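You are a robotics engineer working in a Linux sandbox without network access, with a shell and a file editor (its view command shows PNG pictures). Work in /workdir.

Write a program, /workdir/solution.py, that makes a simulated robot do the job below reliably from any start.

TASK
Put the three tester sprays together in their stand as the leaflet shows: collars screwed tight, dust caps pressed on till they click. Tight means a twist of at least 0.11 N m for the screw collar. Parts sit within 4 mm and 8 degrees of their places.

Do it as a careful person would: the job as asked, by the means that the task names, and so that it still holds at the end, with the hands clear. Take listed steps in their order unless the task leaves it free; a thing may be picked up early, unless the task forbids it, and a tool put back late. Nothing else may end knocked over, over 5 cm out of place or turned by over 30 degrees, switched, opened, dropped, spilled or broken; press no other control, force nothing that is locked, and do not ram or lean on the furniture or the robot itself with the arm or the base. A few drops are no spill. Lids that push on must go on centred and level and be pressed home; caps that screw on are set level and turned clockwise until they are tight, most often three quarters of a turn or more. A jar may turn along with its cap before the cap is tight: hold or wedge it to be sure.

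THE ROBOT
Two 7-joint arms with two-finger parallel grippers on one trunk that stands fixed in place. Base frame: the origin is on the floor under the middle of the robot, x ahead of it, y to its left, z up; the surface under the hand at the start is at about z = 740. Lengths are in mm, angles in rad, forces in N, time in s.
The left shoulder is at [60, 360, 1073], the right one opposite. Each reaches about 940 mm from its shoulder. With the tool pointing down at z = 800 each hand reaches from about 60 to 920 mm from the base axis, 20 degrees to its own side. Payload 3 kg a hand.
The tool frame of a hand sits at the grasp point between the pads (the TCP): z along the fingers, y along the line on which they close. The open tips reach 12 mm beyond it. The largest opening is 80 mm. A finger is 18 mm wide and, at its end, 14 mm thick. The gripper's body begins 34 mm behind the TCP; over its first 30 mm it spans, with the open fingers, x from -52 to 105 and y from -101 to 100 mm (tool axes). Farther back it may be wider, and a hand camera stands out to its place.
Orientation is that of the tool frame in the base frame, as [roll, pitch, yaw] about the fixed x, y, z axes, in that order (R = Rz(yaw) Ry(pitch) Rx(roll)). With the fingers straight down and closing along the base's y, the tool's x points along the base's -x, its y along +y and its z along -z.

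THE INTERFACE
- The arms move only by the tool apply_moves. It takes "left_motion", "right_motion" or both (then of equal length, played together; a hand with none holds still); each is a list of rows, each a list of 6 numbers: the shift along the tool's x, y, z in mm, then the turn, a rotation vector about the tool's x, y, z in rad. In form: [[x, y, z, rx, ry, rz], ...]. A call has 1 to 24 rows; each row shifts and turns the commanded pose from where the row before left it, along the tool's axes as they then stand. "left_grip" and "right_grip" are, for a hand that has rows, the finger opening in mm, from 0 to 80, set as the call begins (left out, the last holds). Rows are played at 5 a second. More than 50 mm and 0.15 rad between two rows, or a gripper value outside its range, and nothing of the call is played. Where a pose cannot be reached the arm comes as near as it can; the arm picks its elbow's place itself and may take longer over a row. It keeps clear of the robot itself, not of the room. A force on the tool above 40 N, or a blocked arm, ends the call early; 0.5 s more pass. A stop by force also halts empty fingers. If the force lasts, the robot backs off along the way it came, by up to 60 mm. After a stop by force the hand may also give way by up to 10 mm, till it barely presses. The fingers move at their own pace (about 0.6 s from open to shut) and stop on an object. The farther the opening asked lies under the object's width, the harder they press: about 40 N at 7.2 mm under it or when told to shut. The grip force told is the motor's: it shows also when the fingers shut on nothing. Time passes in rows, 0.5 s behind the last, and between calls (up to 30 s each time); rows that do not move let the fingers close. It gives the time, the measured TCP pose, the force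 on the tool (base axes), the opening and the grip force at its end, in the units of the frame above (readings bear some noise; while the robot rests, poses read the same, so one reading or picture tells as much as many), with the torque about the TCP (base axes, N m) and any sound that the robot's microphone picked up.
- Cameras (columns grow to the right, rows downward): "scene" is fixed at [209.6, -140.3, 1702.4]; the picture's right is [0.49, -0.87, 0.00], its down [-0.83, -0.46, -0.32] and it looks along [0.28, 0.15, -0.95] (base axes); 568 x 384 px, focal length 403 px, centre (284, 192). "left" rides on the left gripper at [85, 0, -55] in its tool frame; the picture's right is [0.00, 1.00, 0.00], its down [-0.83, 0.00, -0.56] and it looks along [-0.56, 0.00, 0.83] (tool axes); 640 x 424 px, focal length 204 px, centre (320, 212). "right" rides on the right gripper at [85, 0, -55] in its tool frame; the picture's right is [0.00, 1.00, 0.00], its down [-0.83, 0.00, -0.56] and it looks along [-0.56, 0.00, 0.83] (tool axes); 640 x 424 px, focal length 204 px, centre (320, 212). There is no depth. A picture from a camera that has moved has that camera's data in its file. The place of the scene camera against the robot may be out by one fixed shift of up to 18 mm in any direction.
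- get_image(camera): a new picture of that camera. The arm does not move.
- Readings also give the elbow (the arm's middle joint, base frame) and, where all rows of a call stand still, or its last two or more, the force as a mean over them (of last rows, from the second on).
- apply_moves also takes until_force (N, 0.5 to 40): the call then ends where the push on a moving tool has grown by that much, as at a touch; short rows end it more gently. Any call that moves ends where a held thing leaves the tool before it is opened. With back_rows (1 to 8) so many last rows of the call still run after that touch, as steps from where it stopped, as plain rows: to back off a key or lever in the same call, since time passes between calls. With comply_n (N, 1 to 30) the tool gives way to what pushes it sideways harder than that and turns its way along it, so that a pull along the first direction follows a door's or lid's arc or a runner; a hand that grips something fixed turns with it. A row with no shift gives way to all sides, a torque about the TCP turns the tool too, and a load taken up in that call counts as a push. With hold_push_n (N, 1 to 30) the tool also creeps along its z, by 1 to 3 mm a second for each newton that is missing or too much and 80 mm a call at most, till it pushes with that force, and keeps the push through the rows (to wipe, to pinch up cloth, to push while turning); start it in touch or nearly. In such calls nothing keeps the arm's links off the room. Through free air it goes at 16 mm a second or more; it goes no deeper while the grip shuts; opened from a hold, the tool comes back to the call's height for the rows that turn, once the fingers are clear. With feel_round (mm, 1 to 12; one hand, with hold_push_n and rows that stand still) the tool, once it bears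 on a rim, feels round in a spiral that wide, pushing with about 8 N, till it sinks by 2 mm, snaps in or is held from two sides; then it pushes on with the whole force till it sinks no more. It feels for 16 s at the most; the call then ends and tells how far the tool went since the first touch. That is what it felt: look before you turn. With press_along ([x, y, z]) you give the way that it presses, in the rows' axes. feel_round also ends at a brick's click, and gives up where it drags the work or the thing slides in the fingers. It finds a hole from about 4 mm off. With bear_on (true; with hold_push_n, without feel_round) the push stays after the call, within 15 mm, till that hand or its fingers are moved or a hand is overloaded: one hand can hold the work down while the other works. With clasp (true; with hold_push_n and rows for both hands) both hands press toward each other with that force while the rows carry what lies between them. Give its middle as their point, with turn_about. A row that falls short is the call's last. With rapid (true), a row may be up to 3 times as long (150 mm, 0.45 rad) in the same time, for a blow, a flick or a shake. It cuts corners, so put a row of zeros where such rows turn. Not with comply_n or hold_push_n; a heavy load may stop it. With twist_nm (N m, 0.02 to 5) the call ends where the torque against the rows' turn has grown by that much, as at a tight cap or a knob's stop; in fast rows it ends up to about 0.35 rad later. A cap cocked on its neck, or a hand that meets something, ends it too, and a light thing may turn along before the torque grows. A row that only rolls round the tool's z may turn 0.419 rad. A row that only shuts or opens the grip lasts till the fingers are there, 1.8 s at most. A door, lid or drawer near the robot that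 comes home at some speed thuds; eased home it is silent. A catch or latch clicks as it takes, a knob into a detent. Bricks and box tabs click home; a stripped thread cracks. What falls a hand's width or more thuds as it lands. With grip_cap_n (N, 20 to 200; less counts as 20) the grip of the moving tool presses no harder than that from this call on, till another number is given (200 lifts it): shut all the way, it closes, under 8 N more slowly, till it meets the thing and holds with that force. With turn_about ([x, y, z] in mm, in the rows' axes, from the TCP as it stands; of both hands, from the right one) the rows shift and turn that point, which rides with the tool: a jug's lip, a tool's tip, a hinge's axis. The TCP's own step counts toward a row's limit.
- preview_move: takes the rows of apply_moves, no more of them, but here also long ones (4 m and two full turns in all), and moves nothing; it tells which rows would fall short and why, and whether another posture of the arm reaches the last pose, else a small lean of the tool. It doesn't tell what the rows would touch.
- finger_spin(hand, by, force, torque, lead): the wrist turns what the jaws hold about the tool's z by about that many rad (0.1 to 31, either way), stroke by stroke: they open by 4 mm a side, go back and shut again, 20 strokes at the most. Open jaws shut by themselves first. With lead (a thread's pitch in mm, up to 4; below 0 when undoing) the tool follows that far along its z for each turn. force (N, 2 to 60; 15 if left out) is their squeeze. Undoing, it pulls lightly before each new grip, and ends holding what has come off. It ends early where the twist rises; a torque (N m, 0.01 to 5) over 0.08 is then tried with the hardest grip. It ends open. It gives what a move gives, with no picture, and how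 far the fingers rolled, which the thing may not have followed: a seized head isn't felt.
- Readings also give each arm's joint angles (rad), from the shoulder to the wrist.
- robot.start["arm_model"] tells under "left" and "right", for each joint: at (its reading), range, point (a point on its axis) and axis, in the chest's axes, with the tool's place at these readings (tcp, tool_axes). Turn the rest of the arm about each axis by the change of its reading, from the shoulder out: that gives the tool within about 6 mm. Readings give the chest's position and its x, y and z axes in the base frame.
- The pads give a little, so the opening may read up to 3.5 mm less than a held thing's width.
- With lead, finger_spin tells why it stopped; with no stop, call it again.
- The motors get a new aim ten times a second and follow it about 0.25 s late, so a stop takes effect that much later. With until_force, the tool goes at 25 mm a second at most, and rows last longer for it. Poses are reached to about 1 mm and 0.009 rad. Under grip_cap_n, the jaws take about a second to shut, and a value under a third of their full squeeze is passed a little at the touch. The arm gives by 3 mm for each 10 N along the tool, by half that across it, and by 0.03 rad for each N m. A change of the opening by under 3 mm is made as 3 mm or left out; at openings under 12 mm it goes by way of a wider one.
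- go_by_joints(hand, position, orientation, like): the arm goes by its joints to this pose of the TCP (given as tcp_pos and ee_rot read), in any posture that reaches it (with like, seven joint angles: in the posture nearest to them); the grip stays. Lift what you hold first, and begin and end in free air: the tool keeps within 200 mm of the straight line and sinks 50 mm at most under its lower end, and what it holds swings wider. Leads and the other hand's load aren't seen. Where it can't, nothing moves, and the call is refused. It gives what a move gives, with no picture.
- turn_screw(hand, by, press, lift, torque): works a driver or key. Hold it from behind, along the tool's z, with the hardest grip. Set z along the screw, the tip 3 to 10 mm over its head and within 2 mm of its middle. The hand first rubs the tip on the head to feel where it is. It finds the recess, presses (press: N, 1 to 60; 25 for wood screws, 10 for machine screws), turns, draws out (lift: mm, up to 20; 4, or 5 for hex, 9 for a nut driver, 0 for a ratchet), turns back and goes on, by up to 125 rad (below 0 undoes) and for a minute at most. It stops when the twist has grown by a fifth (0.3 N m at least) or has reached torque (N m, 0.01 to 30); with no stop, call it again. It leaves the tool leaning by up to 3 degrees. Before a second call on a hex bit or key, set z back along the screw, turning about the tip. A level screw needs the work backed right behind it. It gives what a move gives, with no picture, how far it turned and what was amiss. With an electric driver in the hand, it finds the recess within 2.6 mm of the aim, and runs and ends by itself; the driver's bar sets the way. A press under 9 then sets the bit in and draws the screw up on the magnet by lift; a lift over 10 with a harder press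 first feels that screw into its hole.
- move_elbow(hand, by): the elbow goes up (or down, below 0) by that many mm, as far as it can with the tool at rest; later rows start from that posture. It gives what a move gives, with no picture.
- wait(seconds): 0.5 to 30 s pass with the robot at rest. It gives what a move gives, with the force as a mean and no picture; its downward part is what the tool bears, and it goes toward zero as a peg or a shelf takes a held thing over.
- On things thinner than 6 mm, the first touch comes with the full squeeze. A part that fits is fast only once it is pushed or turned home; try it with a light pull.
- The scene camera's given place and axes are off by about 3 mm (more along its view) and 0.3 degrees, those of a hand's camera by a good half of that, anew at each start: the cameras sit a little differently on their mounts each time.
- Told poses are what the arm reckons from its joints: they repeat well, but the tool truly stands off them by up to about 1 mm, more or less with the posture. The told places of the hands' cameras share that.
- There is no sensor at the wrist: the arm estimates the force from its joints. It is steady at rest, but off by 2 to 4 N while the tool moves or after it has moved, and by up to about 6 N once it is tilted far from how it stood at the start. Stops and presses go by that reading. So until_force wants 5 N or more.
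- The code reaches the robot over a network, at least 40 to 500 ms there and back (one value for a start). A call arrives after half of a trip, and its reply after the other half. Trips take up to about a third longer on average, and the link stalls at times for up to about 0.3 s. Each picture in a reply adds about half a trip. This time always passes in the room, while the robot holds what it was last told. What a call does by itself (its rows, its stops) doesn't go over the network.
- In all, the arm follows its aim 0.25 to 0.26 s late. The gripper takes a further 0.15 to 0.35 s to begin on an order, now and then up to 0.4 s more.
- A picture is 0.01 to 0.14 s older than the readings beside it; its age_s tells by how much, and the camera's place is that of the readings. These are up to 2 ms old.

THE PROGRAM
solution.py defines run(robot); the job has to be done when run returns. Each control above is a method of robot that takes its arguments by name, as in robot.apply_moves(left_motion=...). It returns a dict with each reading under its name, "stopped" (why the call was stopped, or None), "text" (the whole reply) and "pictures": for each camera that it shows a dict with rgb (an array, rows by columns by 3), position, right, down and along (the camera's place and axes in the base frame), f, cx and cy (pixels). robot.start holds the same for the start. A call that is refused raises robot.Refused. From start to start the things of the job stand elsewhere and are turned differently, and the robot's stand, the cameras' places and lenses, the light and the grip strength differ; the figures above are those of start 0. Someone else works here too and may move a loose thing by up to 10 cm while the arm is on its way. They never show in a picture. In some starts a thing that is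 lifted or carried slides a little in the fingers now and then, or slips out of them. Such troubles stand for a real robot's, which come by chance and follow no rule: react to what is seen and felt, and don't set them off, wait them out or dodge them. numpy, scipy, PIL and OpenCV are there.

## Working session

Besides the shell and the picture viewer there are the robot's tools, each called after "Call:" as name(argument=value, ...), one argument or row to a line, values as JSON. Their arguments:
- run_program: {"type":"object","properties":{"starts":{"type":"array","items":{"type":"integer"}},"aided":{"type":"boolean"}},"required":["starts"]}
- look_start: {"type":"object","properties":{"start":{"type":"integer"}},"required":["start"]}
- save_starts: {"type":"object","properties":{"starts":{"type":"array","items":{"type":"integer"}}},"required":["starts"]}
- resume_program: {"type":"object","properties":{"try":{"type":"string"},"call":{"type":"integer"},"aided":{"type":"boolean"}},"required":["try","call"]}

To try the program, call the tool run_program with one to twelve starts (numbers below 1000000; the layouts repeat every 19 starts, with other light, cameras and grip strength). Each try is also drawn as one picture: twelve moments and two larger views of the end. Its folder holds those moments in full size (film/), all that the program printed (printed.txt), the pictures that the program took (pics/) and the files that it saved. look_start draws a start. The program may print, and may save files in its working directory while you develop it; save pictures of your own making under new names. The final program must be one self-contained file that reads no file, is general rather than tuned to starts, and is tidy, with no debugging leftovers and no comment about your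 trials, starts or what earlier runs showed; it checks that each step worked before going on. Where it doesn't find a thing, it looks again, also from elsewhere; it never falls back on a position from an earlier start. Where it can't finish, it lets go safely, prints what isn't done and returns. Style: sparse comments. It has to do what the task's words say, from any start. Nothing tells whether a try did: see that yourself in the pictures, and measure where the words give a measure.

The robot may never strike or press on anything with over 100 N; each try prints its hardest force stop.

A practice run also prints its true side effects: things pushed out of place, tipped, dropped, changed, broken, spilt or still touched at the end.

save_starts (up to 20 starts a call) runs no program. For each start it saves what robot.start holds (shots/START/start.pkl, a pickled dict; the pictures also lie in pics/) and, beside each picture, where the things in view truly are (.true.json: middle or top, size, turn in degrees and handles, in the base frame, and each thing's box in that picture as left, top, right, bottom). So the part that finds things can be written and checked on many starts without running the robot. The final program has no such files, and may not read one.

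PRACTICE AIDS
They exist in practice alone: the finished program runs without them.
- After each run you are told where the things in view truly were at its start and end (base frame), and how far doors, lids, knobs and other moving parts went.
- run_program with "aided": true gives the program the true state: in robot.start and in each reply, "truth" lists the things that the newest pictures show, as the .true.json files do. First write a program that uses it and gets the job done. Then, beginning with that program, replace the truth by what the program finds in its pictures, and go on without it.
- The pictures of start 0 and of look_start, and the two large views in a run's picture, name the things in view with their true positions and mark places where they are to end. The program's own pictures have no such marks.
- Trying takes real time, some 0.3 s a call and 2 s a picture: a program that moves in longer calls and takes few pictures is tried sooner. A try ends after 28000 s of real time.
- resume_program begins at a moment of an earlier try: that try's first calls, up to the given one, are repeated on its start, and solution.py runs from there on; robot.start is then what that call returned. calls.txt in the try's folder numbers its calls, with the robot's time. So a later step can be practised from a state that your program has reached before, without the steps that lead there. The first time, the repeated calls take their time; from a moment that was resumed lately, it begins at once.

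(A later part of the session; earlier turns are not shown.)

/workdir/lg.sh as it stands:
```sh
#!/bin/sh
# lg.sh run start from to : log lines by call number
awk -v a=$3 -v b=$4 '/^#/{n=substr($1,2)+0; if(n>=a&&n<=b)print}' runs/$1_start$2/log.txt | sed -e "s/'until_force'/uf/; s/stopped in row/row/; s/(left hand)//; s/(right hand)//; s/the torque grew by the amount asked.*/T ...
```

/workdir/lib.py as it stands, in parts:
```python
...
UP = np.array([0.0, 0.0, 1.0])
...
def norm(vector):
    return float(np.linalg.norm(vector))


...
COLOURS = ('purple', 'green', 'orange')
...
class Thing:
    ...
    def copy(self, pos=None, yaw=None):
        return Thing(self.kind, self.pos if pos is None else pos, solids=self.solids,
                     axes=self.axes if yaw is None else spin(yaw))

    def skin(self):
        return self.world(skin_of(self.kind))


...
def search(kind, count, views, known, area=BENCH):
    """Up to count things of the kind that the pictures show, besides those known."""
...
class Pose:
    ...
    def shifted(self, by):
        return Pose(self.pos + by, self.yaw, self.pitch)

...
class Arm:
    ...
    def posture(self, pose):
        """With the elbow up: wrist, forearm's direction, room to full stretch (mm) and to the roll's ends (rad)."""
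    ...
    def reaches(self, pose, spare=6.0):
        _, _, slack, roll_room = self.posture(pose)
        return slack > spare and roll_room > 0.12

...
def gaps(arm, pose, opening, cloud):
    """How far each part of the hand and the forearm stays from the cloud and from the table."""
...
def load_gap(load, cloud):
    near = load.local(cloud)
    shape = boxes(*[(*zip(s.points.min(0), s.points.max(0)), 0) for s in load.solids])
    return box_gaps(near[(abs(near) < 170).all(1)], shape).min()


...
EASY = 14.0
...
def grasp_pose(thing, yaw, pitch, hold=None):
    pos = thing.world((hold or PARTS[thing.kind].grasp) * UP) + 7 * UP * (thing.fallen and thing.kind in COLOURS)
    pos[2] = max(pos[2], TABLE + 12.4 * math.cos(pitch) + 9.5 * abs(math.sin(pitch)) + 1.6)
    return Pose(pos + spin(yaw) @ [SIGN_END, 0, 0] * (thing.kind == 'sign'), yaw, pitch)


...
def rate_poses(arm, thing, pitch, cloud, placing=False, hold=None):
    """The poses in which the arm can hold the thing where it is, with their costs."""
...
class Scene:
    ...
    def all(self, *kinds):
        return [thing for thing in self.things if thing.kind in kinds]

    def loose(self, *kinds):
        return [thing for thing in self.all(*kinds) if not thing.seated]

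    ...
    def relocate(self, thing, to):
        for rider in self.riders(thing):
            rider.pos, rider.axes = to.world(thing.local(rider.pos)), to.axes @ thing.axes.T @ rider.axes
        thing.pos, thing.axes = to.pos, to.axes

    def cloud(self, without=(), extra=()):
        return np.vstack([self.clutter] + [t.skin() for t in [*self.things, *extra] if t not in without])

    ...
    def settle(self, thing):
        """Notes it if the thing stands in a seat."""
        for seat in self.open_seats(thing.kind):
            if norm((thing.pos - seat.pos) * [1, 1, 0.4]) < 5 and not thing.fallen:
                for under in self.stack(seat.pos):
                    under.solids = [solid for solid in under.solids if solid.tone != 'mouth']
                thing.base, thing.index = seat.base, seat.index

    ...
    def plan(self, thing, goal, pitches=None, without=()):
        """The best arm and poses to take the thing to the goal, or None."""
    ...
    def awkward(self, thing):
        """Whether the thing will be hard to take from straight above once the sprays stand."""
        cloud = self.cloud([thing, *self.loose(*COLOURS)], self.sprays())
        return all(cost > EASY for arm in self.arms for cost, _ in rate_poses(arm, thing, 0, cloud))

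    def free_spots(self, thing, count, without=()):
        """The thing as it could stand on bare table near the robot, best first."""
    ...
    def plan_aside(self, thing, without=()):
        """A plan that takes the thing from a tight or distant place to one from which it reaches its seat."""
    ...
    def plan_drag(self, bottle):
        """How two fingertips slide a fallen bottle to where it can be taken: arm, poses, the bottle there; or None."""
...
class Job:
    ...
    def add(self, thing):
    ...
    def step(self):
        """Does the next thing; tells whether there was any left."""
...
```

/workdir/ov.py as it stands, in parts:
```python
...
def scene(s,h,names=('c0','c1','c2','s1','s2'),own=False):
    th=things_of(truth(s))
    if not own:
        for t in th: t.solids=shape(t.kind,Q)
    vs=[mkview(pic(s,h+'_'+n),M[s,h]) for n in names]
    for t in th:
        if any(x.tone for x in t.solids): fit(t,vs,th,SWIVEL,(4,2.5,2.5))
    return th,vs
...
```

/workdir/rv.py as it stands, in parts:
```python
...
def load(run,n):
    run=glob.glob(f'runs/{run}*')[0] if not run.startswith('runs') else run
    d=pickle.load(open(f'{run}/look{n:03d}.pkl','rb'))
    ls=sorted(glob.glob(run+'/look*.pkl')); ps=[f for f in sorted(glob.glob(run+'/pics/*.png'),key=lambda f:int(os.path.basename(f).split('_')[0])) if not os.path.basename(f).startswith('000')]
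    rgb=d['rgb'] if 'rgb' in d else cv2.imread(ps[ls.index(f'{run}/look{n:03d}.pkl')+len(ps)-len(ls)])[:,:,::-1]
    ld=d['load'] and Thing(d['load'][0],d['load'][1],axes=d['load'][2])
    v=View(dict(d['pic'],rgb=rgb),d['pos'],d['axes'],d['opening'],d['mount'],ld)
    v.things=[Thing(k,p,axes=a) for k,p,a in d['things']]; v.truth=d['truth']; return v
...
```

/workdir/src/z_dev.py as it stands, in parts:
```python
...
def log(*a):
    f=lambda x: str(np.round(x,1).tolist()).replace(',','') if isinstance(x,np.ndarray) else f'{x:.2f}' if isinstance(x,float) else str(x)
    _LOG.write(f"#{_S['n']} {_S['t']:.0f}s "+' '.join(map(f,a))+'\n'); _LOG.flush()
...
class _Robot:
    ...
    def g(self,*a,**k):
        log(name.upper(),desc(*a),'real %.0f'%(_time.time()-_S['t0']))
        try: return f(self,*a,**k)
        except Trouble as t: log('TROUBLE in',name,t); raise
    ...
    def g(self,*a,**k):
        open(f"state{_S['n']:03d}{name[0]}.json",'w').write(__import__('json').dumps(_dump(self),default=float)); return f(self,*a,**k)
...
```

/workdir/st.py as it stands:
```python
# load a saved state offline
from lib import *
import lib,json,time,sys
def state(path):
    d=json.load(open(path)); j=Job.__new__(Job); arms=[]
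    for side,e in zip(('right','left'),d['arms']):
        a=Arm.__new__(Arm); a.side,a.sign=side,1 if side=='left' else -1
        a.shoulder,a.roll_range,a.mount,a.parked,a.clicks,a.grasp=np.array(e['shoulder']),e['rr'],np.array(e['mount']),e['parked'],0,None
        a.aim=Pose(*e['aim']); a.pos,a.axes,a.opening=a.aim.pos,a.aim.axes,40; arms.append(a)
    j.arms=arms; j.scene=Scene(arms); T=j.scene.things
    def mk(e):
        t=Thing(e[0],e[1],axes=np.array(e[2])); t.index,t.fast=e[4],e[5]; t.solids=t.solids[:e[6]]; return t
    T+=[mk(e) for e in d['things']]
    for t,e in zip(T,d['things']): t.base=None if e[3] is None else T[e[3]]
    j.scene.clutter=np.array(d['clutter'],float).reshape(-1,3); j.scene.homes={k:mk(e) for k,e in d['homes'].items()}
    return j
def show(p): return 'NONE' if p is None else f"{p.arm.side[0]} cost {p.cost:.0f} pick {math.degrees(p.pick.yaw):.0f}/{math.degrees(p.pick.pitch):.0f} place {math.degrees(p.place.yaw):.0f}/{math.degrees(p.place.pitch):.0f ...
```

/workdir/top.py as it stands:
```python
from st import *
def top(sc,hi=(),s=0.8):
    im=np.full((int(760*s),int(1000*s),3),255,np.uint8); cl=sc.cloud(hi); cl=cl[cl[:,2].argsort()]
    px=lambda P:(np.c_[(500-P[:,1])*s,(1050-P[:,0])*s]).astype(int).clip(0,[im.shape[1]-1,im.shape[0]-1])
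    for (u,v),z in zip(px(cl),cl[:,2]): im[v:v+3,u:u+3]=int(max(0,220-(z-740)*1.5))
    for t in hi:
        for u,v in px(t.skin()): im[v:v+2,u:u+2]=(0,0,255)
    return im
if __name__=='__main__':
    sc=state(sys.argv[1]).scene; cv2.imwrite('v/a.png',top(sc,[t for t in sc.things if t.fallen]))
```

View /workdir/v/a.png

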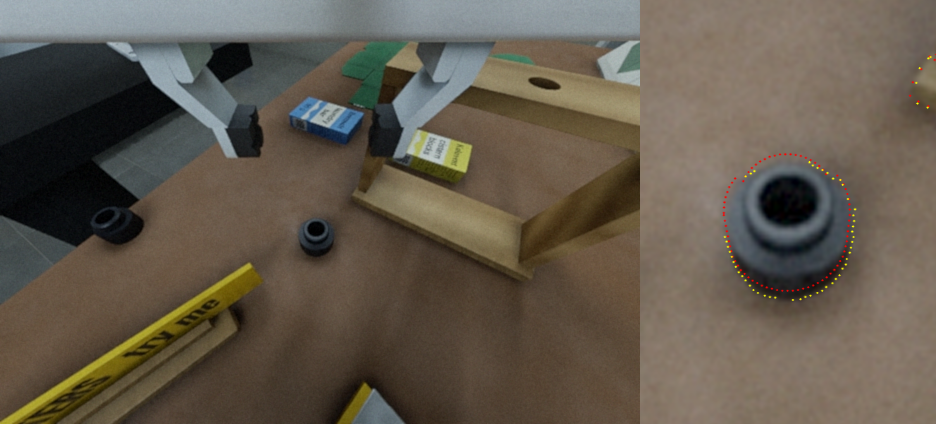

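```bash
cd /workdir && export OMP_NUM_THREADS=1; grep -E "PICK|TROUBLE in pick|PUSH" runs/034_start47/log.txt | tail -5 | cut -c1-150; ls runs/034_start47/state*s.json | tail -2; echo; grep -E "PICK|TROUBLE|PUSH|DRAG|EXAM" runs/034_start49/log.txt | cut -c1-130 | grep -v "in sink" | tail -32; f=$(ls runs/034_start47/state*s.json | tail -1); python3 - <<EOF
from top import *
j=state('$f'); sc=j.scene; t=sc.loose('collar')[0]; cv2.imwrite('v/a.png',top(sc,[t],0.6)); cloud=sc.cloud([t])
for arm in sc.arms:
  for pitch in (0,10,20,28,-10,-20,-28,-40,-50):
    R=[]
    for yaw in np.arange(-3.6,3.7,0.175):
        p=grasp_pose(t,yaw,math.radians(pitch)); g=gaps(arm,p,53,cloud)
        if arm.reaches(p): R.append((round(g.min()),round(yaw,2),int(g.argmin()),round(arm.posture(p)[2]),round(arm.posture(p.shifted(70*UP))[2])))
    print(arm.side,pitch,len(R),sorted(R)[-2:],len(rate_poses(arm,t,math.radians(pitch),cloud)))
print(show(sc.plan_aside(t)),[s.pos.round() for s in sc.free_spots(t,6)])
EOF
```

```text
#134 272s PICK pump left cost 6 at [727. 177. 754.] yaw 1 pitch 0 to [713.  85. 760.] seat real 489
#152 314s PICK pump left cost 6 at [775. 178. 754.] yaw -19 pitch 0 to [711.   9. 760.] seat real 554
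#169 349s PICK pump left cost 13 at [823. 178. 754.] yaw -19 pitch 10 to [709. -69. 760.] seat real 616
#185 384s PICK collar left cost 0 at [648. 237. 740.] yaw 0 pitch 0 to [713.  86. 863.] seat real 675
#227 481s PICK collar right cost 2 at [ 631. -180.  740.] yaw 20 pitch 0 to [711.   9. 863.] seat real 938
runs/034_start47/state298s.json
runs/034_start47/state314s.json

#14 23s PICK green right cost 15 at [ 865. -131.  740.] yaw 63 pitch 28 to [778.  74. 750.] seat real 64
#24 55s TROUBLE in place the right arm was stopped: stopped in row 1 (right hand): the held thing left the tool; the commanded pos
#43 86s EXAMINE green real 163
#48 115s PICK green right cost 13 at [ 862. -134.  740.] yaw 56 pitch 28 to [777.  74. 750.] seat real 213
#66 162s PICK purple right cost 5 at [ 739. -143.  740.] yaw -48 pitch 0 to [765.  -4. 750.] seat real 284
#74 180s TROUBLE in place the right arm was stopped: stopped in row 18 (right hand): the held thing left the tool; the commanded p
#90 206s EXAMINE purple real 369
#95 239s PICK purple right cost 8 at [787. -45. 759.] yaw 82 pitch 10 to [600. 240. 740.] spot real 430
#103 275s TROUBLE in pick the right arm was stopped: stopped in row 2 (right hand): the held thing left the tool; the commanded po
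#119 301s EXAMINE purple real 522
#124 333s PICK purple right cost 8 at [787. -45. 759.] yaw 81 pitch 10 to [600. 240. 740.] spot real 576
#136 379s EXAMINE purple real 630
#142 393s PICK orange left cost 4 at [ 618. -130.  740.] yaw -88 pitch 0 to [789. 150. 750.] seat real 650
#160 430s PICK purple left cost 11 at [607. 240. 740.] yaw -91 pitch 0 to [766.  -5. 750.] seat real 719
#176 459s PICK pump left cost 15 at [739. 265. 754.] yaw -188 pitch 10 to [766.  -4. 760.] seat real 777
#193 496s PICK pump left cost 10 at [785. 275. 754.] yaw -168 pitch 0 to [778.  73. 760.] seat real 843
#210 535s PICK pump left cost 12 at [832. 286. 754.] yaw -168 pitch 0 to [789. 150. 760.] seat real 909
#227 572s PICK collar left cost 3 at [570. -37. 740.] yaw -40 pitch 0 to [766.  -5. 863.] seat real 973
#271 666s PICK collar left cost 2 at [591. 153. 740.] yaw -30 pitch 0 to [778.  73. 863.] seat real 1222
#313 759s PICK collar left cost 2 at [640. 306. 740.] yaw -60 pitch 0 to [789. 150. 863.] seat real 1484
#353 850s PICK cap left cost 3 at [537. 287. 740.] yaw -10 pitch 0 to [766.  -5. 874.] seat real 1761
#374 885s PICK cap left cost 2 at [601.  84. 740.] yaw -20 pitch 0 to [778.  73. 874.] seat real 1839
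#396 925s PICK cap left cost 1 at [543.  58. 740.] yaw -30 pitch 0 to [790. 150. 874.] seat real 1912
#417 962s PUSH_SIGN  real 1992
#433 990s PUSH_SIGN  real 2032
#440 1004s PICK sign right cost 17 at [670.  67. 750.] yaw -84 pitch -72 to [817.  67. 750.] seat real 2050
right 0 0 [] 0
right 10 0 [] 0
right 20 0 [] 0
right 28 0 [] 0
right -10 0 [] 0
right -20 0 [] 0
right -28 0 [] 0
right -40 0 [] 0
right -50 0 [] 0
left 0 0 [] 0
left 10 0 [] 0
left 20 0 [] 0
left 28 6 [(-45, np.float64(0.07), 13, 7, 20), (-36, np.float64(-0.8), 13, 8, 21)] 0
left -10 0 [] 0
left -20 0 [] 0
left -28 4 [(-51, np.float64(-3.25), 13, 12, 26), (-45, np.float64(-3.08), 13, 8, 21)] 0
left -40 6 [(-39, np.float64(-3.42), 13, 23, 43), (-35, np.float64(-3.25), 13, 18, 36)] 0
left -50 5 [(-38, np.float64(-3.08), 13, 8, 24), (-37, np.float64(-2.73), 12, 7, 21)] 0
NONE [array([525.,  75., 740.]), array([ 630., -180.,  740.]), array([585., 165., 740.]), array([ 510., -165.,  740.]), array([495., 255., 740.]), array([630., 255., 740.])]
```

View /workdir/v/a.png

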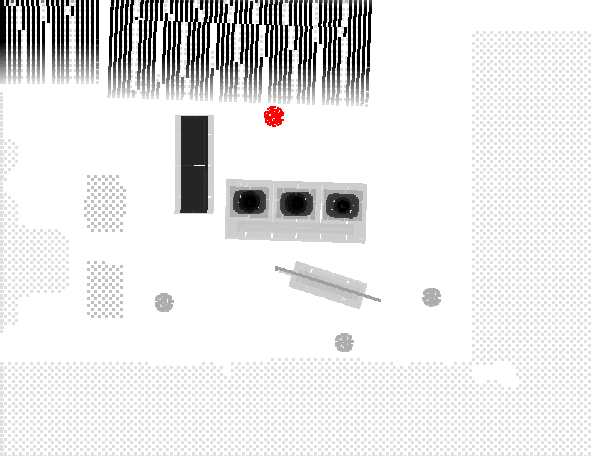

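```bash
cd /workdir && export OMP_NUM_THREADS=1; grep -E "PICK|TROUBLE in pick|PUSH|SURVEY" runs/034_start47/log.txt | head -9 | cut -c1-150; ls runs/034_start47/state*s.json | head -6;  f=$(ls runs/034_start47/state*s.json | sed -n 3p); cat > pl10.py <<EOF
from top import *
j=state(sys.argv[1]); sc=j.scene; t=max(sc.loose('collar'),key=lambda t:t.pos[0]); cloud=sc.cloud([t]); print(t.pos,[b.pos.round() for b in sc.all(*COLOURS)])
for arm in sc.arms:
  for pitch in (0,10,20,28,35,42,-20,-28,-40,-50):
    R=[]
    for yaw in np.arange(-3.6,3.7,0.175):
        p=grasp_pose(t,yaw,math.radians(pitch)); g=gaps(arm,p,53,cloud)
        if arm.reaches(p,-25): R.append((round(min(g.min(),arm.posture(p)[2])),float(round(yaw,2)),int(g.argmin()),round(g.min()),round(arm.posture(p)[2]),round(arm.posture(p.shifted(70*UP))[2])))
    if R: print(arm.side,pitch,len(R),sorted(R)[-2:],len(rate_poses(arm,t,math.radians(pitch),cloud)))
EOF
python3 pl10.py $f
```

```text
#0 0s SURVEY  real 0
#14 25s PICK collar left cost 10 at [800. 253. 740.] yaw -80 pitch 10 to [ 630. -180.  740.] spot real 77
#29 76s PICK pump holder left cost 0 at [776. 177. 740.] yaw 0 pitch 0 to [776. 237. 740.] spot real 150
#45 107s PICK collar left cost 5 at [808. 100. 740.] yaw -40 pitch 0 to [510. -15. 740.] spot real 200
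#49 116s TROUBLE in pick the collar is not where it was
#52 121s SURVEY  real 219
#65 144s PICK pump holder left cost 2 at [778. 238. 740.] yaw 0 pitch 0 to [776. 177. 740.] spot real 254
#81 174s PICK green right cost 11 at [825.  -0. 740.] yaw 27 pitch 20 to [712.   8. 750.] seat real 303
#101 211s PICK orange right cost 3 at [ 793. -176.  740.] yaw -48 pitch 0 to [709. -70. 750.] seat real 369
runs/034_start47/state014s.json
runs/034_start47/state029s.json
runs/034_start47/state045s.json
runs/034_start47/state065s.json
runs/034_start47/state081s.json
runs/034_start47/state101s.json
[807.978604    99.90132468 740.        ] [array([570.,  99., 740.]), array([824.,  -1., 740.]), array([ 792., -175.,  740.])]
right 20 4 [(-21, 0.42, 6, -20, -21, -10), (-21, 0.6, 7, -20, -21, -10)] 0
right 28 9 [(-16, 1.12, 7, -15, -16, -4), (-15, 0.07, 9, -15, -13, 0)] 0
right 35 10 [(-16, 0.07, 9, -16, -3, 10), (-15, -0.1, 9, -15, -11, 3)] 0
right 42 11 [(-21, 0.6, 9, -21, 10, 28), (-21, 0.77, 9, -21, 6, 22)] 0
right -20 2 [(-23, 3.4, 6, -20, -23, -12), (-21, 3.57, 7, -20, -21, -10)] 0
right -28 4 [(-19, 3.05, 6, 1, -19, -7), (-12, 3.22, 6, -11, -12, 0)] 0
right -40 7 [(-9, 3.05, 8, -9, -6, 8), (-9, 3.22, 8, -9, 1, 15)] 0
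right -50 9 [(-15, 3.4, 8, -15, -10, 0), (-14, 2.87, 8, -14, -11, 3)] 0
left 0 30 [(7, -0.8, 6, 14, 7, 14), (7, -0.63, 7, 14, 7, 14)] 6
left 10 26 [(7, -0.63, 7, 7, 36, 46), (13, -0.8, 7, 13, 34, 44)] 6
left 20 21 [(0, -0.98, 9, 0, 50, 62), (1, -0.8, 7, 1, 56, 68)] 1
left 28 20 [(-6, -0.28, 9, -6, 78, 93), (-3, -0.98, 9, -3, 59, 73)] 0
left 35 20 [(-11, -0.63, 7, -11, 49, 84), (-10, -0.45, 7, -10, 23, 81)] 0
left 42 16 [(-21, 0.6, 9, -21, 48, 63), (-21, 0.77, 9, -21, 36, 49)] 0
left -20 19 [(-2, -1.85, 6, 2, -2, 6), (1, -3.42, 7, 1, 63, 75)] 0
left -28 19 [(2, -3.25, 8, 2, 73, 89), (4, 1.82, 6, 4, 42, 54)] 0
left -40 19 [(-9, -3.25, 8, -9, 11, 37), (-9, -3.08, 8, -9, 50, 76)] 0
left -50 17 [(-15, -2.9, 8, -15, 61, 79), (-12, -3.42, 8, -12, 89, 115)] 0
```

```bash
cd /workdir && export OMP_NUM_THREADS=1; python3 pl10.py runs/034_start47/state065s.json; python3 pl10.py runs/034_start47/state101s.json; python3 - <<'EOF'
import glob,re
# which things were moved by the other person, where and when
for f in sorted(glob.glob('runs/02[0-5]*/log.txt')+glob.glob('runs/034*/log.txt')):
    L=[l for l in open(f) if re.search('PICK|TROUBLE in (pick|place) the .* (is not where it was$|seems)',l)]
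    k=0
    for a,b in zip(L,L[1:]):
        k+='PICK' in a
        if 'TROUBLE' in b: print(f[5:-8],'pick',k,re.sub(r' cost.*at| yaw.*','',a.strip().split('PICK')[-1]),b.strip().split('in ')[-1])
EOF
```

```text
[855.37645509  44.82530624 740.        ] [array([570.,  98., 740.]), array([825.,  -0., 740.]), array([ 793., -176.,  740.])]
right 28 5 [(-21, 0.42, 6, -21, -19, -6), (-20, 0.6, 7, -20, -20, -6)] 0
right 35 8 [(-20, 0.07, 6, -20, -15, 0), (-20, 0.25, 6, -20, -11, 4)] 0
right 42 9 [(-21, 0.95, 9, -21, -11, 4), (-21, 1.12, 9, -21, -19, -3)] 0
right -28 3 [(-21, 3.4, 6, -21, -21, -7), (-21, 3.57, 6, -21, -19, -6)] 0
right -40 5 [(-20, 3.22, 6, -20, -10, 6), (-20, 3.57, 6, -20, -5, 13)] 0
right -50 7 [(-21, 3.4, 6, -21, -4, -6), (-20, 2.87, 6, -20, -19, -3)] 0
left 20 12 [(-19, -0.98, 6, -19, -9, 2), (-17, -0.8, 6, -17, -4, 7)] 0
left 28 12 [(-16, -0.98, 6, -16, 4, 16), (-12, -0.8, 6, -12, 10, 23)] 0
left 35 13 [(-16, -0.63, 6, -16, 22, 38), (-8, -0.8, 6, -8, 17, 32)] 0
left 42 14 [(-21, 0.42, 9, -21, 5, 19), (-21, 0.6, 9, -21, -7, 6)] 0
left -20 7 [(-20, -3.25, 6, -20, -1, 10), (-20, -2.73, 7, -20, -16, -6)] 0
left -28 8 [(-20, -2.55, 7, -20, -16, -5), (-18, 1.82, 6, -18, -14, -2)] 0
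left -40 12 [(-14, 2.17, 6, -14, 14, 29), (-6, 2.35, 5, -6, 18, 34)] 0
left -50 12 [(-15, 2.17, 6, -15, 14, 29), (-6, 2.35, 3, -6, 5, 23)] 0
[855.37645509  44.82530624 740.        ] [array([570.,  98., 740.]), array([712.,   7., 750.]), array([ 793., -176.,  740.])]
right 28 5 [(-27, 0.6, 13, -27, -20, -6), (-22, 0.77, 13, -18, -22, -9)] 0
right 35 8 [(-25, 1.12, 6, -19, -25, -11), (-18, 0.95, 13, -18, -17, -3)] 0
right 42 9 [(-31, 0.95, 13, -31, -11, 4), (-21, 1.12, 9, -21, -19, -3)] 0
right -28 3 [(-34, 3.22, 13, -34, -24, -11), (-33, 3.57, 13, -33, -19, -6)] 0
right -40 5 [(-45, 3.57, 13, -45, -5, 13), (-42, 2.87, 13, -42, -25, -11)] 0
right -50 7 [(-33, 3.57, 12, -33, -3, -2), (-17, -2.03, 6, -17, -14, 2)] 0
left 20 12 [(-4, -0.28, 9, -4, 1, 12), (-4, -0.1, 9, -4, -1, 10)] 0
left 28 12 [(-8, -0.45, 7, -8, 16, 30), (-5, 0.42, 13, -5, -5, 6)] 0
left 35 13 [(-13, 0.25, 9, -13, 10, 23), (-12, -0.45, 7, -12, 26, 42)] 0
left 42 14 [(-21, 0.25, 9, -21, 13, 28), (-21, 0.42, 9, -21, 5, 19)] 0
left -20 7 [(-8, -3.42, 9, -8, 1, 12), (-7, -3.6, 9, -7, 1, 12)] 0
left -28 8 [(2, -3.25, 7, 2, 14, 27), (3, -3.08, 9, 3, 9, 22)] 0
left -40 12 [(-14, -3.08, 12, -14, 17, 33), (-13, -2.9, 12, -13, 13, 27)] 0
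left -50 12 [(-25, 2.52, 11, -25, -19, -6), (-19, -3.25, 12, -19, -15, 0)] 0
020_start12 pick 14  sign right real 3362 place the sign is not where it was
020_start15 pick 13  sign right real 2373 pick the sign is not where it was
020_start15 pick 14  sign right real 2457 pick the sign is not where it was
020_start15 pick 15  sign right real 2547 pick the sign is not where it was
020_start5 pick 13  sign right real 2059 place the sign is not where it was
020_start7 pick 15  sign right real 2118 pick the sign is not where it was
020_start7 pick 16  sign right real 2208 pick the sign is not where it was
020_start7 pick 17  sign right real 2282 pick the sign is not where it was
020_start8 pick 1  cap right [ 803. -291.  740.] pick the purple seems to have moved
020_start8 pick 2  green right real 162 pick the collar seems to have moved
020_start9 pick 17  sign right real 2813 pick the sign is not where it was
021_start19 pick 5  collar left real 228 pick the cap seems to have moved
021_start19 pick 8  cap left real 308 pick the cap is not where it was
021_start27 pick 6  collar left real 264 pick the collar is not where it was
023_start32 pick 8  collar right real 609 pick the collar is not where it was
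023_start34 pick 9  collar left real 723 pick the collar is not where it was
023_start39 pick 12  cap right real 1109 pick the cap is not where it was
025_start10 pick 7  pump left real 538 pick the pump is not where it was
034_start41 pick 10  cap left real 1247 pick the cap is not where it was
034_start42 pick 8  collar right real 643 pick the collar is not where it was
034_start42 pick 9  collar right real 695 pick the collar is not where it was
034_start42 pick 10  collar right real 745 pick the collar is not where it was
034_start45 pick 1  collar left [788. 152. 740.] pick the collar is not where it was
034_start47 pick 3  collar left [808. 100. 740.] pick the collar is not where it was
034_start48 pick 10  cap left real 1212 pick the cap is not where it was
```

```bash
cd /workdir && cat moved.py | head -30; head -c 1500 pl7.py; ls runs | tr '\n' ' ' | head -c 2500
```

```text
import sys,glob,pickle,os,numpy as np
for run in sorted(glob.glob(f'runs/{sys.argv[1]}_start*')):
    s=int(run.split('start')[1]); last={}; out=[]
    if s<19:
        for f in glob.glob(f'shots/{s}/**/*.true.json',recursive=True):
            import json
            j=json.load(open(f)); j=j['things'] if isinstance(j,dict) else j
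            for t in j: last.setdefault(t['name'],[]).append(np.array(t['centre'],float))
    for f in sorted(glob.glob(run+'/look*.pkl')):
        d=pickle.load(open(f,'rb'))
        for t in d['truth'] or []:
            c=np.array(t['centre'],float); L=last.setdefault(t['name'],[])
            if 'mailer' in t['name'] or 'leaflet' in t['name']: continue
            if L and min(np.linalg.norm(c-p) for p in L)>6 and c[2]<830 and not (d['load'] and np.linalg.norm(d['load'][1][:2]-c[:2])<30) and np.linalg.norm(d['pos'][:2]-c[:2])>25 and t['name']!='tester sign':
                out.append(f"{os.path.basename(f)[4:7]} {t['name']} {c.astype(int).tolist()} tilt {t.get('tilt')}")
            L.append(c)
    print(s,out[:6])
import sys; sys.argv+=['1']
from pl4 import *
import multiprocessing as mp
def one(run):
    rng=np.random.default_rng(int(run.split('start')[1])); j=stage(run)
    if not j: return []
    sc=j.scene; old=(sc.loose(*COLOURS) if kind=='bottle' else sc.loose(kind))[0]; seat=sc.open_seats(old.kind)[0]; sc.things.remove(old); out=[]
    for _ in range(int(sys.argv[2])):
        while 1:
            t=lying(kind,(old.pos+rng.random()*(seat.pos-old.pos))[:2]+rng.normal(0,50,2),rng.random()*6.28)
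            if kind=='bottle': t=Thing(old.kind,t.pos,axes=t.axes)
            if load_gap(t,sc.cloud())>1 and t.pos[0]>380: break
        sc.things.append(t); b=sc.plan_upright(t) or sc.plan_lay(t) or sc.plan_room(t)
        im=None
        if not b:
            cl=sc.cloud([t]); n1=sum(len(rate_poses(a,t,math.radians(p),cl,hold=h)) for a in sc.arms for p in STEEP_LEANS for h in HOLDS[t.kind]); n2=sum(len(rate_pinches(a,t,math.radians(p),cl)) for a in sc.arms for p in LEANS) if kind=='pump' else 0
            im=np.full((300,300,3),255,np.uint8); cl=cl[cl[:,2].argsort()]
            px=lambda P:(np.c_[(400-P[:,1])*.4,(1050-P[:,0])*.4]).astype(int).clip(0,299)
            for (u,v),z in zip(px(cl),cl[:,2]): c=int(max(0,220-(z-740)*1.5)); im[v:v+2,u:u+2]=c
            for u,v in px(t.skin()): im[v,u]=(0,0,255)
            cv2.putText(im,f"{run[14:]} x{t.world(109*UP)[0]:.0f} n{n1},{n2}",(3,295),0,.5,(255,0,0))
        out.append(im); sc.things.remove(t)
    return out
if __name__=='__main__'002_start1 003_start0 004_start0 005_start0 006_start0 007_start0 008_start0 009_start0 010_start0 011_start0 012_start0 013_start0 013_start1 013_start2 013_start3 013_start4 013_start5 013_start6 013_start7 013_start8 013_start9 014_start10 014_start11 014_start12 014_start13 014_start14 014_start15 014_start16 014_start17 014_start18 015_start7 016_start7 017_start0 018_start0 019_start0 019_start1 019_start2 019_start3 020_start0 020_start10 020_start11 020_start12 020_start15 020_start16 020_start4 020_start5 020_start6 020_start7 020_start8 020_start9 021_start19 021_start20 021_start21 021_start22 021_start23 021_start24 021_start25 021_start26 021_start27 021_start28 021_start29 021_start30 022_start10 022_start16 022_start19 022_start23 022_start24 022_start26 022_start29 022_start30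 022_start8 022_start9 023_start31 023_start32 023_start33 023_start34 023_start35 023_start36 023_start37 023_start38 023_start39 023_start40 024_start34 024_start36 024_start37 024_start40 025_start0 025_start10 025_start12 025_start14 025_start2 025_start4 025_start6 025_start8 026_start6 027_start6 028_start1 028_start11 028_start15 028_start3 028_start5 028_start7 029_start13 029_start16 029_start17 029_start18 030_start16 030_start17 030_start18 031_start18 032_start37 033_start18 034_start41 034_start42 034_start43 034_start44 034_start45 034_start46 034_start47 034_start48 034_start49 034_start50 
```

```bash
cd /workdir && export OMP_NUM_THREADS=1; cat > mv2.py <<'EOF'
from st import *
import glob
for run in sorted(glob.glob('runs/02[0-5]_*')+glob.glob('runs/03[4-9]_*')+glob.glob('runs/04*')):
    F=sorted(glob.glob(run+'/state*.json'))
    for a,b in zip(F,F[1:]):
        if not a.endswith('w.json'): continue
        try: A,B=state(a).scene,state(b).scene
        except Exception: continue
        for s,t in zip(A.things,B.things):
            d=norm(s.pos-t.pos)
            if d>12 and not t.fallen and not s.fallen and abs(t.pos[2]-740)<1 and abs(s.pos[2]-740)<1 and t.kind==s.kind:
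                others=[o for o in B.things if o is not t and o.base is not t]
                g=min((round(cKDTree(o.skin()[:,:2][o.skin()[:,2]<770]).query(t.skin()[:,:2])[0].min()),o.kind) for o in others if o.skin()[:,2].min()<770)
                print(run[5:],a[-9:-6],t.kind,s.pos[:2].round(),t.pos[:2].round(),round(d),g,'seated',sum(x.seated for x in B.things))
EOF
python3 mv2.py
```

```text
020_start0 371 cap [509.  79.] [562. 156.] 93 (22, 'stand') seated 10
021_start19 057 leaflet [745.  40.] [770. 550.] 511 (61, 'leaflet') seated 2
021_start19 057 cap [505. -23.] [509.  79.] 103 (25, 'sign holder') seated 2
021_start19 057 cap [509.  79.] [ 530. -132.] 213 (36, 'collar') seated 2
021_start19 057 collar [ 471. -106.] [362. 218.] 342 (65, 'collar') seated 2
021_start19 057 collar [362. 218.] [372. 122.] 96 (54, 'sign holder') seated 2
021_start19 070 leaflet [745.  40.] [770. 550.] 511 (61, 'leaflet') seated 2
021_start19 070 cap [505. -23.] [509.  79.] 103 (25, 'sign holder') seated 2
021_start19 070 cap [509.  79.] [ 530. -132.] 213 (35, 'collar') seated 2
021_start19 070 collar [ 471. -106.] [362. 218.] 342 (65, 'collar') seated 2
021_start19 070 collar [362. 218.] [372. 122.] 96 (54, 'sign holder') seated 2
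021_start19 075 collar [ 472. -107.] [364. 218.] 342 (65, 'collar') seated 2
021_start19 075 collar [362. 218.] [372. 122.] 96 (54, 'sign holder') seated 2
021_start19 089 collar [364. 218.] [372. 122.] 96 (54, 'sign holder') seated 2
021_start19 103 cap [506. -23.] [509.  79.] 103 (25, 'sign holder') seated 2
021_start19 103 cap [509.  79.] [ 530. -132.] 213 (47, 'stand') seated 2
021_start19 108 cap [509.  79.] [ 530. -132.] 213 (47, 'stand') seated 2
021_start20 023 leaflet [920. 495.] [905.  -5.] 500 (42, 'purple') seated 0
021_start20 023 cap [517.  99.] [ 512. -179.] 278 (26, 'green') seated 0
021_start20 023 cap [ 512. -179.] [ 754. -275.] 260 (104, 'collar') seated 0
021_start20 023 collar [494. 196.] [482. -63.] 259 (31, 'orange') seated 0
021_start20 023 collar [482. -63.] [ 638. -209.] 214 (31, 'green') seated 0
021_start20 036 leaflet [920. 495.] [905.  -5.] 500 (42, 'purple') seated 0
021_start20 036 cap [517.  99.] [ 512. -179.] 278 (26, 'green') seated 0
021_start20 036 cap [ 512. -179.] [ 754. -275.] 260 (104, 'collar') seated 0
021_start20 036 collar [494. 196.] [482. -63.] 259 (31, 'orange') seated 0
021_start20 036 collar [482. -63.] [ 638. -209.] 214 (31, 'green') seated 0
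021_start20 051 collar [494. 197.] [483. -61.] 259 (29, 'orange') seated 0
021_start20 051 collar [482. -63.] [ 638. -209.] 214 (31, 'green') seated 0
021_start20 064 collar [483. -61.] [ 638. -209.] 214 (31, 'green') seated 0
021_start20 078 cap [518.  99.] [ 512. -179.] 278 (26, 'green') seated 0
021_start20 078 cap [ 512. -179.] [ 754. -273.] 260 (104, 'collar') seated 0
021_start20 096 leaflet [920. 495.] [905.  -5.] 500 (64, 'leaflet') seated 0
021_start21 057 leaflet [870. 495.] [ 850. -110.] 605 (8, 'pump holder') seated 2
021_start21 057 cap [ 766. -155.] [ 544. -241.] 238 (39, 'cap') seated 2
021_start21 057 cap [ 544. -241.] [ 481. -255.] 66 (39, 'cap') seated 2
021_start21 057 collar [766. 173.] [459.  52.] 330 (31, 'sign holder') seated 2
021_start21 057 collar [459.  52.] [583. 174.] 174 (55, 'pump holder') seated 2
021_start21 070 leaflet [870. 495.] [ 850. -110.] 605 (8, 'pump holder') seated 2
021_start21 070 cap [ 766. -155.] [ 544. -241.] 238 (39, 'cap') seated 2
021_start21 070 cap [ 544. -241.] [ 481. -255.] 66 (39, 'cap') seated 2
021_start21 070 collar [766. 173.] [459.  52.] 330 (31, 'sign holder') seated 2
021_start21 070 collar [459.  52.] [583. 174.] 174 (55, 'pump holder') seated 2
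021_start21 076 collar [766. 173.] [459.  52.] 330 (30, 'sign holder') seated 2
021_start21 076 collar [459.  52.] [583. 174.] 174 (55, 'pump holder') seated 2
021_start21 089 collar [459.  52.] [583. 174.] 173 (55, 'pump holder') seated 2
021_start21 103 cap [ 769. -154.] [ 546. -241.] 238 (41, 'cap') seated 2
021_start21 103 cap [ 544. -241.] [ 481. -255.] 66 (41, 'cap') seated 2
021_start21 116 cap [ 546. -241.] [ 481. -255.] 68 (44, 'orange') seated 2
021_start21 127 leaflet [870. 495.] [ 850. -110.] 605 (8, 'pump holder') seated 2
021_start22 059 leaflet [920. 550.] [910.  -5.] 555 (122, 'pump holder') seated 2
021_start22 059 cap [555. 209.] [ 497. -175.] 388 (56, 'sign') seated 2
021_start22 059 cap [ 497. -175.] [ 589. -217.] 102 (48, 'purple') seated 2
021_start22 059 collar [574. 121.] [507. 224.] 123 (21, 'cap') seated 2
021_start22 059 collar [507. 224.] [474. -84.] 309 (41, 'sign holder') seated 2
021_start22 072 leaflet [920. 550.] [910.  -5.] 555 (122, 'pump holder') seated 2
021_start22 072 cap [555. 209.] [ 497. -175.] 388 (56, 'sign') seated 2
021_start22 072 cap [ 497. -175.] [ 589. -217.] 102 (48, 'purple') seated 2
021_start22 072 collar [574. 121.] [507. 224.] 123 (21, 'cap') seated 2
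021_start22 072 collar [507. 224.] [474. -84.] 309 (41, 'sign holder') seated 2
021_start22 085 collar [573. 121.] [507. 224.] 122 (21, 'cap') seated 2
021_start22 085 collar [507. 224.] [474. -84.] 309 (41, 'sign holder') seated 2
021_start22 099 collar [507. 224.] [474. -84.] 309 (41, 'sign holder') seated 2
021_start22 113 cap [555. 209.] [ 496. -175.] 388 (56, 'sign') seated 2
021_start22 113 cap [ 497. -175.] [ 589. -217.] 102 (48, 'purple') seated 2
021_start22 126 cap [ 496. -175.] [ 589. -217.] 102 (48, 'purple') seated 2
021_start22 138 leaflet [920. 550.] [910.  -5.] 555 (122, 'pump holder') seated 2
021_start25 057 leaflet [820. 640.] [780.  55.] 586 (28, 'collar') seated 2
021_start25 057 cap [731. 154.] [410. 210.] 326 (53, 'sign holder') seated 2
021_start25 057 cap [410. 210.] [426. 292.] 83 (38, 'pump holder') seated 2
021_start25 057 collar [783. 314.] [ 511. -120.] 512 (62, 'collar') seated 2
021_start25 057 collar [ 511. -120.] [ 420. -103.] 93 (62, 'collar') seated 2
021_start25 070 leaflet [820. 640.] [780.  55.] 586 (28, 'collar') seated 2
021_start25 070 cap [731. 154.] [410. 210.] 326 (53, 'sign holder') seated 2
021_start25 070 cap [410. 210.] [426. 292.] 83 (38, 'pump holder') seated 2
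021_start25 070 collar [783. 314.] [ 511. -120.] 512 (62, 'collar') seated 2
021_start25 070 collar [ 511. -120.] [ 420. -103.] 93 (62, 'collar') seated 2
021_start25 081 collar [782. 314.] [ 511. -120.] 512 (62, 'collar') seated 2
021_start25 081 collar [ 511. -120.] [ 420. -103.] 93 (62, 'collar') seated 2
021_start25 093 collar [ 511. -120.] [ 420. -103.] 93 (99, 'purple') seated 2
021_start25 107 cap [730. 154.] [409. 211.] 326 (54, 'sign holder') seated 2
021_start25 107 cap [410. 210.] [426. 292.] 83 (38, 'pump holder') seated 2
021_start25 120 cap [409. 211.] [426. 292.] 83 (38, 'pump holder') seated 2
021_start27 060 leaflet [870. 445.] [810. -40.] 489 (24, 'cap') seated 2
021_start27 060 cap [ 436. -196.] [ 465. -129.] 74 (28, 'sign holder') seated 2
021_start27 060 cap [ 465. -129.] [ 803. -292.] 375 (24, 'leaflet') seated 2
021_start27 060 collar [478. 117.] [562. 142.] 88 (46, 'pump holder') seated 2
021_start27 060 collar [562. 142.] [ 563. -217.] 359 (37, 'stand') seated 2
021_start27 074 leaflet [870. 445.] [810. -40.] 489 (24, 'cap') seated 2
021_start27 074 cap [ 436. -196.] [ 465. -129.] 74 (28, 'sign holder') seated 2
021_start27 074 cap [ 465. -129.] [ 803. -292.] 375 (24, 'leaflet') seated 2
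021_start27 074 collar [478. 117.] [562. 142.] 88 (46, 'pump holder') seated 2
021_start27 074 collar [562. 142.] [ 563. -217.] 359 (37, 'stand') seated 2
021_start27 086 collar [478. 117.] [562. 141.] 87 (46, 'pump holder') seated 2
021_start27 086 collar [562. 142.] [ 563. -217.] 359 (37, 'stand') seated 2
021_start27 093 collar [562. 141.] [ 563. -217.] 358 (37, 'stand') seated 2
021_start27 106 cap [ 437. -197.] [ 464. -129.] 73 (30, 'sign holder') seated 2
021_start27 106 cap [ 465. -129.] [ 803. -292.] 375 (24, 'leaflet') seated 2
021_start27 115 cap [ 464. -129.] [ 803. -292.] 377 (24, 'leaflet') seated 2
022_start8 053 purple [ 649. -249.] [524.  60.] 333 (35, 'cap') seated 1
023_start34 207 collar [330. -78.] [ 358. -137.] 65 (96, 'cap') seated 8
023_start39 296 cap [ 512. -177.] [ 480. -233.] 65 (153, 'sign') seated 10
025_start10 149 pump holder [646. 188.] [664. 152.] 41 (2, 'stand') seated 4
034_start41 252 cap [553. 209.] [564. 260.] 52 (89, 'pump holder') seated 9
034_start45 018 collar [787. 154.] [781. 204.] 50 (48, 'leaflet') seated 0
034_start47 049 collar [808. 100.] [855.  45.] 73 (11, 'leaflet') seated 0
034_start48 262 cap [ 504. -205.] [ 576. -228.] 75 (70, 'stand') seated 9
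```

```bash
cd /workdir && export OMP_NUM_THREADS=1; cat > sim.py <<'EOF'
# plan-level simulation: a part is moved by 50-100 mm as the arm sets out for it
from st import *
import glob,copy,pickle,multiprocessing as mp,os
class Sim(Job):
    def carry(self,plan):
        sc=self.scene; t,g=plan.thing,plan.goal
        if self.snaps is not None and t.kind in ('collar','cap',*COLOURS) and t not in self.seen:
            self.seen.add(t); s,self.snaps=self.snaps,None; s.append((copy.deepcopy(self),sc.things.index(t))); self.snaps=s
        self.trace.append(f'{t.kind}>{"seat" if g.seated else "spot"}:{plan.cost:.0f}')
        for a in self.arms: a.parked=a is not plan.arm
        t.base=None; sc.relocate(t,g.copy()); sc.settle(t); t.fast=True
    def push_sign(self): raise StopIteration
    def drag(self,t):
        way=self.scene.plan_drag(t)
        if way: self.trace.append('drag'); self.scene.relocate(t,way[2])
        return bool(way)
    def go(self,until):
        try:
            for _ in range(40):
                if until(): return True
                if not self.step(): return True
        except Trouble as t: self.trace.append(str(t))
        return False
def first(run):
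    j=state(sorted(glob.glob(run+'/state*s.json'))[0]); j.__class__=Sim
    j.errand=j.blocked=None; j.doubted,j.silent,j.astray=set(),set(),{}; j.trace,j.snaps,j.seen=[],[],set(); j.troubles=collections.Counter(); return j
def cases(run):
    rng=np.random.default_rng(int(run.split('start')[1])); j=first(run); ok=j.go(lambda:not j.scene.loose('cap')); out=[]
    for s,i in j.snaps:
        for _ in range(10):
            k=copy.deepcopy(s); sc=k.scene; t=sc.things[i]; cloud=sc.cloud([t])
            for _ in range(50):
                a=rng.random()*6.28; p=t.copy(t.pos+(50+50*rng.random())*np.array([np.cos(a),np.sin(a),0]))
                if load_gap(p,cloud)>8 and p.pos[0]>320: break
            else: continue
            sc.relocate(t,p); k.trace=[]; k.blocked=None
            seat=sc.seat(t.kind,COLOURS.index(t.kind) if t.kind in COLOURS else 1)
            pl=(sc.plan(t,seat) if t.kind in COLOURS else not sc.awkward(t) and True)
            out.append((run,k,i,pl is True or bool(pl) and pl.cost<EASY))
    return ok,j.trace,out
def solve(c):
    run,k,i,_=c; k=copy.deepcopy(k); k.__class__=Sim; t=k.scene.things[i]; p=t.pos.copy(); n=sum(x.seated for x in k.scene.things); t0=time.time()
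    ok=k.go(lambda:t.seated and 'pump holder' not in k.scene.homes or t.kind not in COLOURS and norm(t.pos-p)>1 and not k.scene.awkward(t))
    return ok,run[5:],t.kind,p[:2].round().astype(int).tolist(),n,round(time.time()-t0),k.trace
if __name__=='__main__':
    pool=mp.Pool(2)
    if not os.path.exists('cases.pkl'):
        R=pool.map(cases,sorted(glob.glob('runs/023_start*'))[1:]+sorted(glob.glob('runs/034_start*')),1)
        print([r[0] for r in R]); C=[c for r in R for c in r[2]]; pickle.dump((len(C),[c for c in C if not c[3]]),open('cases.pkl','wb'))
    n,C=pickle.load(open('cases.pkl','rb')); ix=list(range(len(C)))
    if len(sys.argv)>1: ix=pickle.load(open('bad.pkl','rb'))
    R=pool.map(solve,[C[i] for i in ix],1); bad=[i for i,r in zip(ix,R) if not r[0]]
    if len(sys.argv)==1: pickle.dump(bad,open('bad.pkl','wb'))
    print(n,'cases',len(C),'hard',len(bad),'failed',collections.Counter((r[2] if r[2] not in COLOURS else 'bottle',r[4]>2) for r in R if not r[0]),'max t',max(r[5] for r in R))
    print(' '.join(f'{i}:{r[1][-2:]}{r[2][:3]}{r[3]}'.replace(', ',',') for i,r in zip(ix,R) if not r[0]))
EOF
rm -f cases.pkl; time timeout 3000 python3 sim.py
```

```text
Still running in the background as job /tmp/bash_jobs.1000/288797657f85 (pid 10293).
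```

```bash
cd /workdir && ./lg.sh 034 49 417 481 190 | grep -vE "grip': 80|presence|locate (cap|collar|pump|stand)" | head -40
```

```text
#417 962s PUSH_SIGN  real 1992
#417 962s WITHDRAW  real 1994
#417 962s WITHDRAW  real 1994
#419 966s     l 1 {'grip': 12.0} [791.1 149.1 925.4] yaw 2.817 F [0.5 -0.3 -0.3] Mz -0.09 op 12.00 
#420 968s SURVEY  real 2000
#433 990s   locate sign 6 True n 668 sh 0.96 1.00 d [-0.5 -0.1] -0.0 at [678.3 67.9 750.0] TRUE[-0.3 0.1 0.0] dyaw 0.3
#433 990s PUSH_SIGN  real 2032
#434 995s     r 9 {'grip': 60.0} [697.6 73.6 836.2] yaw -2.934 F [1.0 0.5 -0.9] Mz -0.02 op 59.70 
#435 995s   locate sign 1 True n 91 sh 1.00 1.00 d [0.1 0.4] -0.2 at [678.4 68.3 750.0] TRUE[-0.4 -0.3 0.0] dyaw 0.5
#436 999s     r 16 {uf: 8} [698.5 73.3 765.8] yaw -2.934 F [1.8 -0.3 -1.2] Mz -0.05 op 59.70 
#437 1001s     r 5 {uf: 10} [686.7 67.4 766.3] yaw -3.044 F [2.2 0.2 0.0] Mz -0.01 op 59.70 
#440 1004s   locate sign 1 True n 89 sh 0.97 0.97 d [-0.4 1.9] 0.1 at [670.4 67.0 750.0] TRUE[-0.4 -1.0 0.0] dyaw 0.4
#440 1004s PICK sign right cost 17 at [670.  67. 750.] yaw -84 pitch -72 to [817.  67. 750.] seat real 2050
#441 1006s     r 7 {'grip': 18.0} [679.2 -22.1 820.2] yaw 3.063 F [1.6 -1.3 -0.8] Mz -0.04 op 18.30 
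#442 1006s   locate sign 1 True n 82 sh 1.00 1.00 d [-0.2 -0.0] 0.0 at [670.2 67.0 750.0] TRUE[-0.2 -1.0 0.0] dyaw 0.4
#444 1012s   locate sign 2 True n 197 sh 0.98 0.96 d [-0.5 -0.1] -0.1 at [669.7 66.9 750.0] TRUE[0.3 -0.9 0.0] dyaw 0.4
#445 1014s     r 4 {uf: 8} [679.4 -22.0 786.8] yaw 1.660 F [0.1 1.5 2.0] Mz -0.32 op 18.30 
#446 1015s     r 1 {'grip': 0.0} [679.4 -22.0 786.8] yaw 1.658 F [0.0 1.5 2.0] Mz -0.34 op 3.30 
#447 1016s PLACE sign real 2066
#449 1020s   inhand sign n dfoot [0.0 0.0 0.0] dpitch 0.0 before TRUE[-0.0 -1.4 0.2] dy after TRUE[-0.0 -1.4 0.2] dyaw 0.2
#451 1022s   inhand sign n dfoot [0.0 0.0 0.0] dpitch 0.0 before TRUE[-0.6 -0.7 -0.0] d after TRUE[-0.6 -0.7 -0.0] dyaw 0.2
#451 1022s SINK  real 2080
#454 1028s     r 10 {uf: 6} [803.2 -21.1 786.8] yaw 1.409 F [-0.6 1.5 1.7] Mz -0.38 op 3.30 row 9 : TOUCH
#455 1029s     r 1 {'grip': 10.0} [803.3 -21.7 786.9] yaw 1.412 F [2.1 2.1 0.8] Mz -0.32 op 9.60 
#457 1031s   locate sign 1 True n 115 sh 0.97 0.98 d [-2.7 0.4] -0.5 at [814.7 67.6 750.0] TRUE[1.3 -0.6 0.0] dyaw -0.3
#459 1036s WITHDRAW  real 2106
#462 1040s WITHDRAW  real 2111
#462 1040s SURVEY  real 2111
#477 1067s WITHDRAW  real 2152
#481 1075s WITHDRAW  real 2161
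#481 1075s END real 2161
```

```bash
cd /workdir && cat /tmp/bash_jobs.1000/288797657f85/stdout /tmp/bash_jobs.1000/288797657f85/stderr | cut -c1-2500
```

```text
[True, True, True, True, True, True, True, True, True, True, True, True, True, True, True, True, True, True, True]
1710 cases 220 hard 22 failed Counter({('collar', True): 11, ('bottle', False): 10, ('cap', True): 1}) max t 72
15:33col[753,-77] 16:33col[782,-70] 17:33col[733,-46] 18:33col[797,73] 19:33col[739,-42] 21:33col[748,-61] 22:33col[734,-61] 23:33col[738,54] 24:33col[784,-39] 48:35cap[792,-15] 108:41ora[864,2] 147:44col[863,301] 148:44col[855,304] 165:45gre[926,-109] 166:45gre[926,-147] 167:45gre[897,-71] 168:45gre[915,-117] 200:49gre[929,-182] 201:49gre[937,-163] 202:49gre[922,-124] 204:49gre[907,-187] 205:49gre[919,-120]

real	13m51.967s
user	25m57.767s
sys	0m4.094s
```

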